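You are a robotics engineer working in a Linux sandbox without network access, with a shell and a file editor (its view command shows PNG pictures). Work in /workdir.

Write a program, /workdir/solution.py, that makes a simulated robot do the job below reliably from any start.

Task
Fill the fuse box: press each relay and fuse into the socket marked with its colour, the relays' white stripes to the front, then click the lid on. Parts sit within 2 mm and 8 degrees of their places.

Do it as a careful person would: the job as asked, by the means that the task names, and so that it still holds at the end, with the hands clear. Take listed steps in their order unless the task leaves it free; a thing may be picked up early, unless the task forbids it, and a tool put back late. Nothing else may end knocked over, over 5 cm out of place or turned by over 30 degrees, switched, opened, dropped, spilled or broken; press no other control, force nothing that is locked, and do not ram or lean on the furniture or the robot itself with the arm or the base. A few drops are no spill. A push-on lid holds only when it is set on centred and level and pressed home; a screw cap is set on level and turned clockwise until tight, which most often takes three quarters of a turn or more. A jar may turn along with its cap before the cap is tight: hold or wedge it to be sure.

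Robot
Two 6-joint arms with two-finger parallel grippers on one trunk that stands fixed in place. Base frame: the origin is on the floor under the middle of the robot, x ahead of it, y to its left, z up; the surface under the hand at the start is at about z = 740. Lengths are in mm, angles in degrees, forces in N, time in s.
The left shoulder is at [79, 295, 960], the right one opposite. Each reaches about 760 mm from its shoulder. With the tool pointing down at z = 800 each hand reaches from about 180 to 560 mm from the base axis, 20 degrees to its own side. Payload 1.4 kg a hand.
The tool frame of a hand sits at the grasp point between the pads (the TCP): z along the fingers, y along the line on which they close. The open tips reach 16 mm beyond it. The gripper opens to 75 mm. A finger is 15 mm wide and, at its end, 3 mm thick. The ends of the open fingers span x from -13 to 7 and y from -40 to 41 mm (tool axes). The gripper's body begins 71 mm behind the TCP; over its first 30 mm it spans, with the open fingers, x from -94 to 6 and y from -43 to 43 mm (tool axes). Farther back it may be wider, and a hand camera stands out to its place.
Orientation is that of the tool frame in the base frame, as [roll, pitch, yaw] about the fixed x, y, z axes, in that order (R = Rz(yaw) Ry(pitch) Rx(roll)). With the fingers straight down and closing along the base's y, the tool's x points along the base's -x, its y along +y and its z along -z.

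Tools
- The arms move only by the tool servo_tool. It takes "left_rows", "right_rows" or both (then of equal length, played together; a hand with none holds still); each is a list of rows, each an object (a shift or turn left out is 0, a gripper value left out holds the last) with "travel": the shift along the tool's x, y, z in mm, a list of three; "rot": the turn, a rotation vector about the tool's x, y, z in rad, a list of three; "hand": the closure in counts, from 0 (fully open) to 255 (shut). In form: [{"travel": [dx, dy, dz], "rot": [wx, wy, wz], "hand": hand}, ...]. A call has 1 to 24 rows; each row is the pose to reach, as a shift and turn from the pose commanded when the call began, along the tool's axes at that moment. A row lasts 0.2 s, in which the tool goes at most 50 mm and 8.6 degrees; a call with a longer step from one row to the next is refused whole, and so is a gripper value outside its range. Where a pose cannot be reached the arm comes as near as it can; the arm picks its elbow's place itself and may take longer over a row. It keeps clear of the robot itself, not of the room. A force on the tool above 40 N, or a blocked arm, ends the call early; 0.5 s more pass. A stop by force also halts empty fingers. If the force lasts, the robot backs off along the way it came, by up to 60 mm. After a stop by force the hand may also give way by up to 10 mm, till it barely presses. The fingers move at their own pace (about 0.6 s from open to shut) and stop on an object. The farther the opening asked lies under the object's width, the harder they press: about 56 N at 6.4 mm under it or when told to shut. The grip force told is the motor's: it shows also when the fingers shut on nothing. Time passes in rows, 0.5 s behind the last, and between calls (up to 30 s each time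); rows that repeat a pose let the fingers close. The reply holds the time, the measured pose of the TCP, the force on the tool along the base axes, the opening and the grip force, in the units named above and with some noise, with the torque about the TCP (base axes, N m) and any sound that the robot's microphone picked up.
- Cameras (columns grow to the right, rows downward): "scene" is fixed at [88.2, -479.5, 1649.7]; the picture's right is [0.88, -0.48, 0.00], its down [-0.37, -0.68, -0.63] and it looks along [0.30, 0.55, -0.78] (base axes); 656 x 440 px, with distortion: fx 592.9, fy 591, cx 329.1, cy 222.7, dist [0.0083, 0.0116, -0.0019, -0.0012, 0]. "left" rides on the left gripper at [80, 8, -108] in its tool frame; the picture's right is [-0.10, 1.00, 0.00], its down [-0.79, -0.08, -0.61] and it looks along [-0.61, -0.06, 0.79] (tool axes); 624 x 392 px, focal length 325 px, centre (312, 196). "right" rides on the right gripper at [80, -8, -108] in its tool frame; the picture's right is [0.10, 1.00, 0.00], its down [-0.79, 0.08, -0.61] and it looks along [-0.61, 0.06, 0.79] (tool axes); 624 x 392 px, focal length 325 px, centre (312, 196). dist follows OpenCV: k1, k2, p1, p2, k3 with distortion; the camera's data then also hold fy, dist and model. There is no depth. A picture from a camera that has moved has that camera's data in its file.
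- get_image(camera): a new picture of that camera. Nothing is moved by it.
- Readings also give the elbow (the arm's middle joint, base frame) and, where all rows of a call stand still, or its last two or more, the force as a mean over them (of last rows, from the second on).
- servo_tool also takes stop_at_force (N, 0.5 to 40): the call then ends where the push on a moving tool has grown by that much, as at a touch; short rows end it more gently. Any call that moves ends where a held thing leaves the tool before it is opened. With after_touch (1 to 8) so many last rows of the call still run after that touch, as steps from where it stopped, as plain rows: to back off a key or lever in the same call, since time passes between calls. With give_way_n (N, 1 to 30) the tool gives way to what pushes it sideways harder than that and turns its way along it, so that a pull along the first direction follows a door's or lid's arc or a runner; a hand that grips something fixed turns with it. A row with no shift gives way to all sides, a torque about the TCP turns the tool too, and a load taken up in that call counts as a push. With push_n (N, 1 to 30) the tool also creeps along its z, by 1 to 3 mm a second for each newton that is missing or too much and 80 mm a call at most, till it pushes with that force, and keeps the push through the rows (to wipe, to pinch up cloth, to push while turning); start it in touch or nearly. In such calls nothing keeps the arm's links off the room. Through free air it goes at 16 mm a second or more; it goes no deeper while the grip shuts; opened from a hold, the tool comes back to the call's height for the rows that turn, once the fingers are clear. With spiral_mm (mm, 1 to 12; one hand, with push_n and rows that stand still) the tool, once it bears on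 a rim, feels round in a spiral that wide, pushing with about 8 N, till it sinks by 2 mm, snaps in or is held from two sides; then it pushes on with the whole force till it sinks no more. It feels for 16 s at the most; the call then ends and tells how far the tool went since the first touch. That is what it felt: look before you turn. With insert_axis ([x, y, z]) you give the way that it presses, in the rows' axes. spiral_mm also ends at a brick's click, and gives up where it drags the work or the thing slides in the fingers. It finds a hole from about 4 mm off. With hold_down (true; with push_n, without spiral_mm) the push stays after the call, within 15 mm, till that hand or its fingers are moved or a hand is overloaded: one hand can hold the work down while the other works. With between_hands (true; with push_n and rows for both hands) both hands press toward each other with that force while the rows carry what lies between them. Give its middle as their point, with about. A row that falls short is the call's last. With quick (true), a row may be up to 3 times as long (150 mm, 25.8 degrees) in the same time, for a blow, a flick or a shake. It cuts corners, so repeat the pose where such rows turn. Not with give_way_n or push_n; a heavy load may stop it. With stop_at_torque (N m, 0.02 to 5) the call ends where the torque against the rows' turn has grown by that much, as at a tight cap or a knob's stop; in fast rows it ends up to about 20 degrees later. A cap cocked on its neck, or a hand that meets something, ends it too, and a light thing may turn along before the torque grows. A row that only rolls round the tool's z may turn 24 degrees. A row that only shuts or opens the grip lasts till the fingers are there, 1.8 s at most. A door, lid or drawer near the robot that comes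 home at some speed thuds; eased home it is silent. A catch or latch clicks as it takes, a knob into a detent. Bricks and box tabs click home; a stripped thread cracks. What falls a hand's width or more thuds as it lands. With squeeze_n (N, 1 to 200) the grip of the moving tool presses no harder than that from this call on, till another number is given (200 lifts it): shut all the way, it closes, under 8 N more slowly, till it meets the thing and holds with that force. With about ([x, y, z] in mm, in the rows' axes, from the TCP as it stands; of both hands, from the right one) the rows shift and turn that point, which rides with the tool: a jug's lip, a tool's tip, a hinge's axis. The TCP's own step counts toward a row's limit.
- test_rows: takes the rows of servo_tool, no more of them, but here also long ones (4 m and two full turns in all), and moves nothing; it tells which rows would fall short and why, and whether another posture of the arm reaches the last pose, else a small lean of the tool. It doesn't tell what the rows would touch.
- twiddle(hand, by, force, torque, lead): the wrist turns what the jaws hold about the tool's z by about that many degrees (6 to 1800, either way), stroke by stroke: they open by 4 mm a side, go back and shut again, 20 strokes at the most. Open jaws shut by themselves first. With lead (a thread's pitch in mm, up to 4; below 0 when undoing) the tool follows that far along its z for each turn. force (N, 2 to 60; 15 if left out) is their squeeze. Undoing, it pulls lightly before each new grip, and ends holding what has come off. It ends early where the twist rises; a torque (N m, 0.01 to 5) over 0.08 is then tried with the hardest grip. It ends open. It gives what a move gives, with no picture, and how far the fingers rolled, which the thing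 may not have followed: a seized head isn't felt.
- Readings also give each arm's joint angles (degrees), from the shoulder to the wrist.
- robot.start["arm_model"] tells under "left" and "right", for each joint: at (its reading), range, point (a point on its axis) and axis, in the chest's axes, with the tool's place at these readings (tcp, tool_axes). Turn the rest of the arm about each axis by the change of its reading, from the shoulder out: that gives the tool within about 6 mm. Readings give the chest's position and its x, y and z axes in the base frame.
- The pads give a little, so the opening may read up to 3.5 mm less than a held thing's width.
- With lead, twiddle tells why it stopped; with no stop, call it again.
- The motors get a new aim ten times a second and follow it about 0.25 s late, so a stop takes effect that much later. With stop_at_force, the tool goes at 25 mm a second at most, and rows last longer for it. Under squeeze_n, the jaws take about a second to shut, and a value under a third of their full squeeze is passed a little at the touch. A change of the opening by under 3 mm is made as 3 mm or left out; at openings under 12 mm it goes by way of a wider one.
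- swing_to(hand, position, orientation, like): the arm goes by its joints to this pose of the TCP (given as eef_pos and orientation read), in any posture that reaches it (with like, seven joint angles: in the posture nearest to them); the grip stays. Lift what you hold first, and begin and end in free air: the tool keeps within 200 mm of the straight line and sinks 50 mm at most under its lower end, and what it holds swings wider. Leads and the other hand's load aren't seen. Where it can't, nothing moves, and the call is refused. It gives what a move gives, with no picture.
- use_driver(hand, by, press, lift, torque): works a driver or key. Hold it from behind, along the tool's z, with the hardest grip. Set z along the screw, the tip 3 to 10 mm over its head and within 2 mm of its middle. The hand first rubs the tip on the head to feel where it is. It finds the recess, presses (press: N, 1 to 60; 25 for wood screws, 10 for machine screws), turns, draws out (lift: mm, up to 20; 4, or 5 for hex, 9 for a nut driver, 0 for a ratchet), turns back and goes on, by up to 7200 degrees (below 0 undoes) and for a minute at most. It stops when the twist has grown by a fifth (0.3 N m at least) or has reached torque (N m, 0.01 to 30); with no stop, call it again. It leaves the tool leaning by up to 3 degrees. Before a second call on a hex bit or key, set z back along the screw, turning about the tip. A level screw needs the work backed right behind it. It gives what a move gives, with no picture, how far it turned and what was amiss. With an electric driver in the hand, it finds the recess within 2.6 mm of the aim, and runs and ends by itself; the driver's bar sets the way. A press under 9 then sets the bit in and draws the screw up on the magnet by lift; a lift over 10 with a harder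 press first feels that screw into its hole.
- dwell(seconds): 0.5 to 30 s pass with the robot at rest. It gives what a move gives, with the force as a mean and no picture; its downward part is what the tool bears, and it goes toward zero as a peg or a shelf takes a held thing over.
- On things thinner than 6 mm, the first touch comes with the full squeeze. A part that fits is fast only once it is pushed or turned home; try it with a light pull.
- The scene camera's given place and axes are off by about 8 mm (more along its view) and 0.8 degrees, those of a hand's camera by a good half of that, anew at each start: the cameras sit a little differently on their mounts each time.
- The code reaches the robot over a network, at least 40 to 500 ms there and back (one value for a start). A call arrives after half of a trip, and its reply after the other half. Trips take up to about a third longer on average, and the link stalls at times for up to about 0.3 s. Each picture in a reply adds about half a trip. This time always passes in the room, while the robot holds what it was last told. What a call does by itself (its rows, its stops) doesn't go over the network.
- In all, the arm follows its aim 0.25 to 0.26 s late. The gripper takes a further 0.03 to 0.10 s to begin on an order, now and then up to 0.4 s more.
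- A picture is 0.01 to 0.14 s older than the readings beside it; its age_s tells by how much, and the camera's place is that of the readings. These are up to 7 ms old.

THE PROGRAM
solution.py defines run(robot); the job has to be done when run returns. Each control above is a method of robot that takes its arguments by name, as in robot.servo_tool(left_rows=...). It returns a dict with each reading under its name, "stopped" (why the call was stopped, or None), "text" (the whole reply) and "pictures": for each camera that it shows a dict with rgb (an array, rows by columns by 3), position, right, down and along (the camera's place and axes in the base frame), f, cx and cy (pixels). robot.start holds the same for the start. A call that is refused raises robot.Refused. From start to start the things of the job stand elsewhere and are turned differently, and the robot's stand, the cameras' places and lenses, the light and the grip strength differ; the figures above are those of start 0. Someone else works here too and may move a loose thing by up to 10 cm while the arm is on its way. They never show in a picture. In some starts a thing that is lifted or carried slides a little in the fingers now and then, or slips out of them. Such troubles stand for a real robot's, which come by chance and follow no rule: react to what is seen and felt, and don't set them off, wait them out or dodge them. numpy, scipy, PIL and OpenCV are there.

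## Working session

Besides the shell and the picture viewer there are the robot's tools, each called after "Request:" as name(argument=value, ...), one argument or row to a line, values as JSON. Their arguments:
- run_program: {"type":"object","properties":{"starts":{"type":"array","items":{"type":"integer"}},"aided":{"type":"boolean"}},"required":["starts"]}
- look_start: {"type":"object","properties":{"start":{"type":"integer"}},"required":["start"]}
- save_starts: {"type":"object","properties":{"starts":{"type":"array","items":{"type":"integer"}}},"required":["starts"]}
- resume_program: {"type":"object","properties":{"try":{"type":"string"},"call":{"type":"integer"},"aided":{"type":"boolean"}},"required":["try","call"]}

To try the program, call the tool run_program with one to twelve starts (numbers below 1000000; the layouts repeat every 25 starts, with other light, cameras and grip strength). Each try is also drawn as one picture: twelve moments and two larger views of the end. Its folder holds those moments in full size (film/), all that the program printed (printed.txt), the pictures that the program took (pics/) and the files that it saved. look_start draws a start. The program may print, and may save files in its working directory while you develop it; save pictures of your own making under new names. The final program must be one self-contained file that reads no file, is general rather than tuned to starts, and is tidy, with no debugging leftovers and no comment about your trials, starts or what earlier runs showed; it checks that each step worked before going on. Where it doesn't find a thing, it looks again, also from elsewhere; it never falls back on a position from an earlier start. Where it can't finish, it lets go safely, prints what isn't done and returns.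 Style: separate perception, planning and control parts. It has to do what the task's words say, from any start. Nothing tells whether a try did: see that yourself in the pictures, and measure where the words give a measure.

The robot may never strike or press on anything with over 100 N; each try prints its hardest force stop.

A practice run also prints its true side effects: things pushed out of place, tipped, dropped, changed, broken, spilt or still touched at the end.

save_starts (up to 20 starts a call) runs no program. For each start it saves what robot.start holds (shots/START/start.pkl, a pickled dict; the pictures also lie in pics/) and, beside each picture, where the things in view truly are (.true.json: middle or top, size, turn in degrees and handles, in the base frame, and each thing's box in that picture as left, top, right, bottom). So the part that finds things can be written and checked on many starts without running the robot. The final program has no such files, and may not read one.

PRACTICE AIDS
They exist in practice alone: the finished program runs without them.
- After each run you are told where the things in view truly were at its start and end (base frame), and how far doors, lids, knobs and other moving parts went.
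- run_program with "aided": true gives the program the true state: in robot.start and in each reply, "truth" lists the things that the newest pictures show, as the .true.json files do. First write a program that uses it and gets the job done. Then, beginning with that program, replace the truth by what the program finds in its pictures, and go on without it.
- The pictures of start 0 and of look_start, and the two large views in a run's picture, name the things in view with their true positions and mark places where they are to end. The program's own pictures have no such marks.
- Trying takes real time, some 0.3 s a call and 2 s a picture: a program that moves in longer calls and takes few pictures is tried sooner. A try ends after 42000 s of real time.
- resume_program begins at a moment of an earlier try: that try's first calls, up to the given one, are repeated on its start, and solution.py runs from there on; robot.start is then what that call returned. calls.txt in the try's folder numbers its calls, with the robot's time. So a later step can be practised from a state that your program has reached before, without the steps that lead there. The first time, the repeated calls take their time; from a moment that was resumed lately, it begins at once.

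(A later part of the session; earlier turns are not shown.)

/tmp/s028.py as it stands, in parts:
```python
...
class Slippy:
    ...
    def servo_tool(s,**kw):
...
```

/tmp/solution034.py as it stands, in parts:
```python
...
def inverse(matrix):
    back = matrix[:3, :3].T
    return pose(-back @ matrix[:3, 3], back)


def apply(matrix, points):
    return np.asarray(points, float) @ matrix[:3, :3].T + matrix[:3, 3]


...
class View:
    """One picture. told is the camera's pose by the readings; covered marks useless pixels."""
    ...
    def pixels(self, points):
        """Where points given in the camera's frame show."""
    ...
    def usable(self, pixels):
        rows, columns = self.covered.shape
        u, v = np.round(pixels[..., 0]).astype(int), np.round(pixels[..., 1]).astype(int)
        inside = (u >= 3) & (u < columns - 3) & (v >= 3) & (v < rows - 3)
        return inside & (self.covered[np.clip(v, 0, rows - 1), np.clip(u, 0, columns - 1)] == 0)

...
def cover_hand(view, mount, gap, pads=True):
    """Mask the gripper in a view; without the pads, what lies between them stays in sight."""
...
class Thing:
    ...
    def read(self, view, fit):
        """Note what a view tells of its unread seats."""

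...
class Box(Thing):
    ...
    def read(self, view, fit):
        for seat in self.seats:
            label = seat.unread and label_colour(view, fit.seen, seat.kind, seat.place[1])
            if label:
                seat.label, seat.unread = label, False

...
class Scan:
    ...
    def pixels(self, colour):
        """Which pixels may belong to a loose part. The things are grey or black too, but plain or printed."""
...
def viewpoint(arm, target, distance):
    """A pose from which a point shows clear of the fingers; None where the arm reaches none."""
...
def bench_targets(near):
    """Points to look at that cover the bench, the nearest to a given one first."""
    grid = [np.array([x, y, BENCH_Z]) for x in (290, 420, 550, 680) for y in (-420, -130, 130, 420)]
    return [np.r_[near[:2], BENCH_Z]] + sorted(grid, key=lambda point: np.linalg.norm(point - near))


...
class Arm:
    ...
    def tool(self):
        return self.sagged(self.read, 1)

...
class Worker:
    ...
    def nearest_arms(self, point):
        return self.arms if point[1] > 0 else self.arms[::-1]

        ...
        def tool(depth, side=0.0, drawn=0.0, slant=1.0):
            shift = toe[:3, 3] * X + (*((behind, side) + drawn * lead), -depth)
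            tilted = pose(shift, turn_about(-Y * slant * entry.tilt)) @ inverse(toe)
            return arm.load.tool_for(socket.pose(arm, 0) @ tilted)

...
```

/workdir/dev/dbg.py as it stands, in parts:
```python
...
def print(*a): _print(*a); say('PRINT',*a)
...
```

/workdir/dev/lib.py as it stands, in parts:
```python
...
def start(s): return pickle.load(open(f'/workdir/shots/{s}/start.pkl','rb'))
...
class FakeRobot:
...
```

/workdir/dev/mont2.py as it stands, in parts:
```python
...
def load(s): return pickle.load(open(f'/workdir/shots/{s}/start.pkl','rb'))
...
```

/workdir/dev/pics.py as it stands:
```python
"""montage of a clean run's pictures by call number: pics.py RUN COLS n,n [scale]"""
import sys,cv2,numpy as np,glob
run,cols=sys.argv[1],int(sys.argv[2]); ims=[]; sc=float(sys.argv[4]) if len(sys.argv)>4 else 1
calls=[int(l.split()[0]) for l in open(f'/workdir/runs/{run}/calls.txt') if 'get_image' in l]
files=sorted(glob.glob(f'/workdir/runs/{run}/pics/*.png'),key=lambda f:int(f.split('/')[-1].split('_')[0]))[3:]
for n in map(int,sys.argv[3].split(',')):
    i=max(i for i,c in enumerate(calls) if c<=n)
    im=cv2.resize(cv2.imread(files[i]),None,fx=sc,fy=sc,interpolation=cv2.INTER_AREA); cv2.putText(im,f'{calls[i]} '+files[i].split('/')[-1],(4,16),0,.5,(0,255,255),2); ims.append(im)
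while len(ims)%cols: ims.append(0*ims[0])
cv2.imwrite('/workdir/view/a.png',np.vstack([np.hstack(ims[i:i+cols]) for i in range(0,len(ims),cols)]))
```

View /workdir/view/a.png

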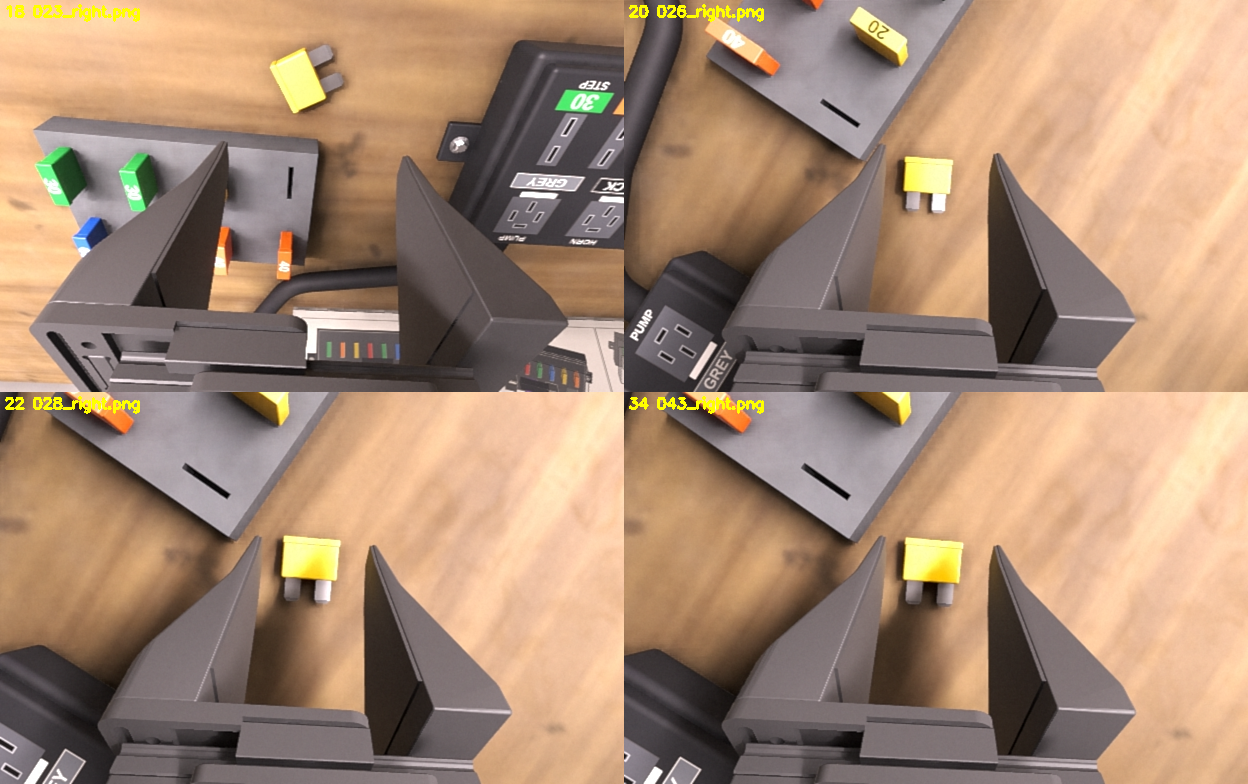

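```bash
cd /workdir && cat src/d_camera.py | sed -n 1,32p; cat > solution.py <<'EOF'
import numpy as np
from scipy.spatial.transform import Rotation
def run(robot):
    r=robot.start; R=Rotation.from_euler('xyz',r['right_orientation'],degrees=True).as_matrix()
    print(r['right_eef_pos'],r['right_orientation'],r['right_joint angles'],r['right_elbow'],r['right_ft_force'],r['right_wrist_torque'])
    for k in range(9):
        r=robot.servo_tool(right_rows=[{'travel':(R.T@[0,0,-d]).tolist()} for d in (2,4,4,4)])
        print(r['right_eef_pos'],r['right_orientation'],r['right_ft_force'],r['right_wrist_torque'],r['stopped'])
        if r['stopped'] or r['right_ft_force'][2]>15: break
    robot.get_image(camera='scene'); robot.get_image(camera='left')
EOF
```

```text
# ======================================================================================
# Perception: the hand's own place in its camera
# ======================================================================================

# A finger's outline in the tool frame, y counted outward from its pad: down its back, round the tip, up its far edge.
FINGER_OUTLINE = np.array([(6.1, 20.8, -43.5), (6.0, 7.7, -11.6), (5.8, 3.0, 15.3), (6.5, 0.3, 16.0),
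                           (-5.0, 0.1, 16.1), (-18.0, 0.2, 2.1), (-36.5, 1.4, -18.9)])
FINGER_BACKS = [[(6.5, 0, 16), (6, 3, 16), (6, 7.7, -11.6), (6, 0, -11.6)],
                [(6, 0, -11.6), (6, 7.7, -11.6), (6, 25, -52), (6, 25, -66), (6, 0, -66)]]
FINGER_PAD = [(6.5, 0, 16), (-5, 0, 16), (-18, 0, 2), (-65, 1, -50), (6, 0, -66)]
CROSSBAR = [(10, -75, -61), (10, 75, -61), (10, 75, -100), (10, -75, -100)]
TIPS = pose(Z * 16)
WRIST = np.array([-44.0, 0.0, -186.0])
HAND_CORNERS = np.r_[(80, 0, -108) + CORNER_SIGNS * (11, 18, 11), (-44, 0, -86) + CORNER_SIGNS * (50, 43, 15)]


class Edge:
    """A single edge of an outline."""
    weight = 1.0

    def __init__(self, ends, out):
        self.ends, self.out = ends, out

    def lines(self, eye):
        yield self.ends, self.out, 0.0, ANY_CONTRAST, self.weight


def on_finger(points, sign, gap):
    return (np.array(points, float) + Y * gap / 2) * (1, sign, 1)


def fit_fingers(view, mount, gap):
```

Request:
resume_program(
  try="034_start120",
  call=21,
  aided=true,
)

```text
start 120: the program ran to its end; ended at 70 s after 6 calls; force stops 0; side effects: none; picture: runs/037_start120/film.png
truly, at the start (base frame, mm): grey relay middle [423.0, 257.0, 767.0], turned -62.0 degrees; black relay middle [450.0, 205.0, 767.0], turned -62.0 degrees; purple relay middle [461.0, 309.0, 767.0], turned -62.0 degrees; black relay middle [487.0, 258.0, 767.0], turned -62.0 degrees; grey relay middle [396.0, 308.0, 767.0], turned -62.0 degrees; orange fuse middle [607.0, -234.0, 765.0], turned -92.0 degrees; blue fuse middle [603.0, -372.0, 765.0], turned -92.0 degrees; green fuse middle [546.0, -325.0, 765.0], turned -92.0 degrees; red fuse middle [604.0, -326.0, 765.0], turned -92.0 degrees; orange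 fuse middle [606.0, -280.0, 765.0], turned -92.0 degrees; green fuse middle [545.0, -370.0, 765.0], turned -92.0 degrees; fuse box lid middle [627.0, 308.0, 773.0], turned -91.0 degrees; relay holder middle [448.0, 270.0, 750.0], turned -62.0 degrees; scrap tray middle [405.0, -770.0, 754.0], turned -90.0 degrees; fuse holder middle [576.0, -302.0, 750.0], turned -92.0 degrees
truly, at the end (base frame, mm): black relay middle [487.0, 258.0, 767.0], turned -62.0 degrees; orange fuse middle [607.0, -234.0, 765.0], turned -92.0 degrees; yellow fuse middle [483.0, -224.0, 744.0], turned 29.0 degrees; blue fuse middle [603.0, -372.0, 765.0], turned -92.0 degrees; green fuse middle [546.0, -325.0, 765.0], turned -92.0 degrees; red fuse middle [604.0, -326.0, 765.0], turned -92.0 degrees; yellow fuse middle [548.0, -279.0, 765.0], turned -92.0 degrees; orange fuse middle [606.0, -280.0, 765.0], turned -92.0 degrees; green fuse middle [545.0, -370.0, 765.0], turned -92.0 degrees; fuse box lid middle [627.0, 308.0, 773.0], turned -91.0 degrees; fuse holder middle [576.0, -302.0, 750.0], turned -92.0 degrees; relay holder middle [448.0, 270.0, 750.0], turned -62.0 degrees; leaflet middle [810.0, -14.0, 873.0], turned -89.0 degrees
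[476.2, -214.7, 789.6] [-175.4, -35.9, -62.5] [29.9, 45.3, 0.0, 102.0, 28.7, 126.0, -90.4] [239.9, -196.0, 1146.0] [0.1, -0.4, 2.2] [0.06, 0.06, 0.02]
[477.0, -216.5, 787.7] [-175.3, -36.4, -62.7] [0.0, -1.0, 5.9] [0.41, 0.19, 0.09] None
[477.4, -218.0, 785.5] [-175.1, -37.3, -63.2] [-1.6, -1.7, 5.5] [0.39, 0.07, 0.08] None
[477.6, -219.3, 783.9] [-174.8, -37.8, -63.5] [-3.5, -2.7, 9.2] [0.9, 0.2, 0.29] None
[477.6, -219.2, 783.2] [-175.0, -38.0, -63.4] [-6.4, -4.9, 16.9] [1.85, 0.33, 0.73] None
```

```bash
cd /workdir && cp keep/solution034.py solution.py && cat > dev/t105.py <<'EOF'
import sys,json,glob,numpy as np
run=sys.argv[1]; P=np.array(eval(sys.argv[2]),float)
calls=[(int(l.split()[0]),l.split()[1]) for l in open(f'/workdir/runs/{run}/calls.txt') if 'get_image' in l]
files=sorted(glob.glob(f'/workdir/runs/{run}/pics/*.json'),key=lambda f:int(f.split('/')[-1].split('_')[0]))[3:]
out=[]
for (n,t),f in zip(calls,files):
    j=json.load(open(f)); d=P-j['position']; x,y,z=(d@j[k] for k in('right','down','along'))
    u,v=312+325*x/z,196+325*y/z
    if n>=int(sys.argv[3]) and z>0 and 0<u<624 and 0<v<260: out.append(f'{n}({t}s {u:.0f},{v:.0f} d{np.linalg.norm(d):.0f})')
print(' '.join(out))
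EOF
python dev/t105.py 034_start119 "(327,502,754)" 0; python dev/t105.py 034_start120 "(500,-230,754)" 440
```

```text
455(1210.7s 449,235 d604) 457(1213.8s 445,205 d585)
441(928.3s 315,121 d168) 448(941.2s 251,142 d309) 450(944.3s 218,148 d219) 452(962.9s 256,152 d222) 454(964.6s 250,190 d198) 461(976.9s 205,158 d334) 463(980.0s 151,186 d259) 465(1000.5s 279,220 d276) 467(1002.2s 276,252 d256) 474(1015.2s 148,193 d374) 476(1018.2s 101,229 d301) 478(1036.7s 226,255 d323) 487(1051.1s 111,212 d408) 489(1054.0s 43,252 d342) 501(1091.9s 115,248 d433) 508(1106.8s 167,154 d337) 516(1126.1s 123,3 d280) 526(1150.0s 485,173 d366) 530(1155.3s 571,44 d317)
```

```bash
cd /workdir && cat > dev/t106.py <<'EOF'
exec(open('/workdir/dev/lib.py').read())
S=start(int(sys.argv[1])); w=Worker(FakeRobot(S))
xs,ys=np.arange(200,741,30),np.arange(660,-661,-20)
G=np.array([[(x,y,755.) for y in ys] for x in xs]); n=np.zeros(G.shape[:2],int)
for t in bench_targets(np.array([450,0,740.]))[1:]:
    arm=w.nearest_arms(t)[0]; tool=viewpoint(arm,t,300.)
    if tool is None: print(t[:2],None); continue
    v=View(S['pictures'][arm.side],arm.balance); cover_hand(v,arm.mount,75)
    c=apply(inverse(tool@arm.mount),G); px=v.pixels(c)
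    ok=v.usable(px)&v.usable(px+(0,-12))&v.usable(px+(0,12))&v.usable(px+(12,0))&v.usable(px-(12,0))&(c[...,2]>20)&(np.linalg.norm(c,axis=2)<480); n+=ok
for x,row in list(zip(xs,n))[::-1]: print(x,''.join('.123456789'[min(k,9)] for k in row))
print('    y=660 .. -660')
EOF
python dev/t106.py 119; python dev/pics.py 034_start120 3 463,467,476,489,503,510 0.7
```

```text
[290. 130.] None
[ 290. -420.] None
[290. 420.] None
740 1111111..1222333321222134444433321133344444422222244332222.11111121
710 2211111112222244422222214445433322233334455322222344422222111112222
680 1222111112223334432222224565444322334456765432233455444333111122221
650 1122211112333444543322346556655532235566556433433454443332111222211
620 1112222112333444443343345555555433245555555434443244533332122222112
590 21111111.1222344432333214566445434455445654334433355543322111111222
560 1221111112223334422222224565443322223335655433333344332222111112221
530 1222211111222333433222245545544323333455455544343343332221111222211
500 1122221111222233333333344444544443345454445545553323322221112222211
470 11111111..111122322333213333244445544323334244444232211111.11111111
440 .11111111111111222222222233333333333332233333333322211111111111111.
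410 .11111111111111122222222222223333333333222333333322111111111111111.
380 ..111111111111112222222221122223333333321133333333211111111111111..
350 ..............1111111111....2222333333111112222211111..............
320 ..................................1111111111111....................
290 ...................................1111111111......................
260 .......................11111111111111111111........................
230 .......................1111111111111111111.........................
200 .......................11111111111111111...........................
    y=660 .. -660
```

View /workdir/view/a.png

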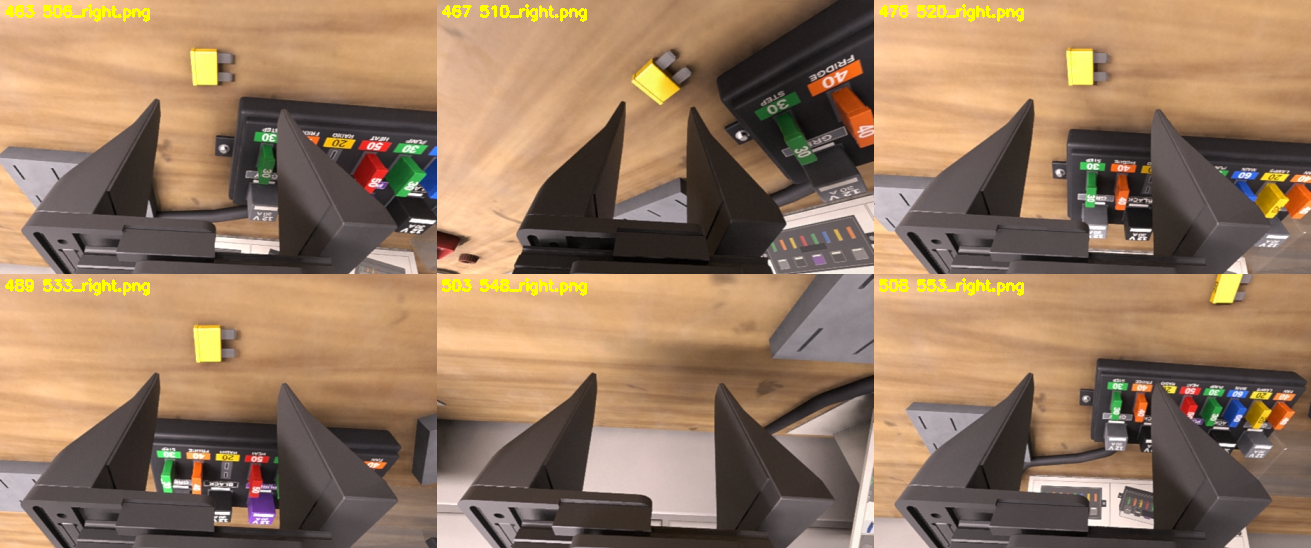

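```bash
cd /workdir; ls src dev keep; wc -l src/*.py
```

```text
dev:
bundle.py
cases.pkl
dbg.py
dig.py
e1.py
e2.py
e3.py
ed.py
ent.py
ent2.py
fits0.pkl
fits1.pkl
head.py
kin.py
layouts.pkl
lib.py
lying.pkl
map.pkl
mk.sh
mm.py
mont.py
mont2.py
pics.py
replay.py
rp.py
scans_028_start1.pkl
scans_028_start2.pkl
scans_028_start4.pkl
scans_028_start7.pkl
show.py
strays.pkl
strays21.pkl
strays27.pkl
t1.py
t10.py
t100.py
t101.py
t102.py
t103.py
t104.py
t105.py
t106.py
t11.py
t12.py
t13.py
t14.py
t15.py
t16.py
t17.py
t18.py
t19.py
t2.py
t20.py
t21.py
t22.py
t23.py
t24.py
t25.py
t26.py
t27.py
t28.py
t29.py
t3.py
t30.py
t31.py
t32.py
t33.py
t34.py
t35.py
t36.py
t37.py
t38.py
t39.py
t4.py
t40.py
t41.py
t42.py
t43.py
t44.py
t45.py
t46.py
t47.py
t48.py
t49.py
t5.py
t50.py
t51.py
t52.py
t53.py
t54.py
t55.py
t56.py
t57.py
t58.py
t59.py
t6.py
t60.py
t61.py
t62.py
t63.py
t7.py
t70.py
t71.py
t72.py
t73.py
t74.py
t75.py
t76.py
t77.py
t8.py
t80.py
t81.py
t82.py
t83.py
t84.py
t85.py
t86.py
t87.py
t88.py
t9.py
t90.py
t91.py
t92.py
t93.py
t94.py
t95.py
t96.py
t97.py
t98.py
t99.py
var.py
x0.py
x1.py
x1h.py
x2.py
x3.py
x4.py
x5.py
z_cfg.py
z_data.py
z_drop.py
z_drop2.py
z_ent.py
z_flip.py
z_lid.py
z_push.py
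z_slip.py
z_strand.py
z_stray.py
z_swept.py

keep:
solution034.py
src015
src019
src024
src025
src028
src029
src030
src030t
src031
src034

src:
a_geometry.py
b_shapes.py
c_vision.py
d_camera.py
e_colours.py
f_things.py
g_strays.py
k_plan.py
l_regrasp.py
m_arm.py
p_skills.py
y_run.py
   80 src/a_geometry.py
  186 src/b_shapes.py
  274 src/c_vision.py
   50 src/d_camera.py
   88 src/e_colours.py
  235 src/f_things.py
  160 src/g_strays.py
  152 src/k_plan.py
  127 src/l_regrasp.py
  196 src/m_arm.py
  426 src/p_skills.py
   28 src/y_run.py
 2002 total
```

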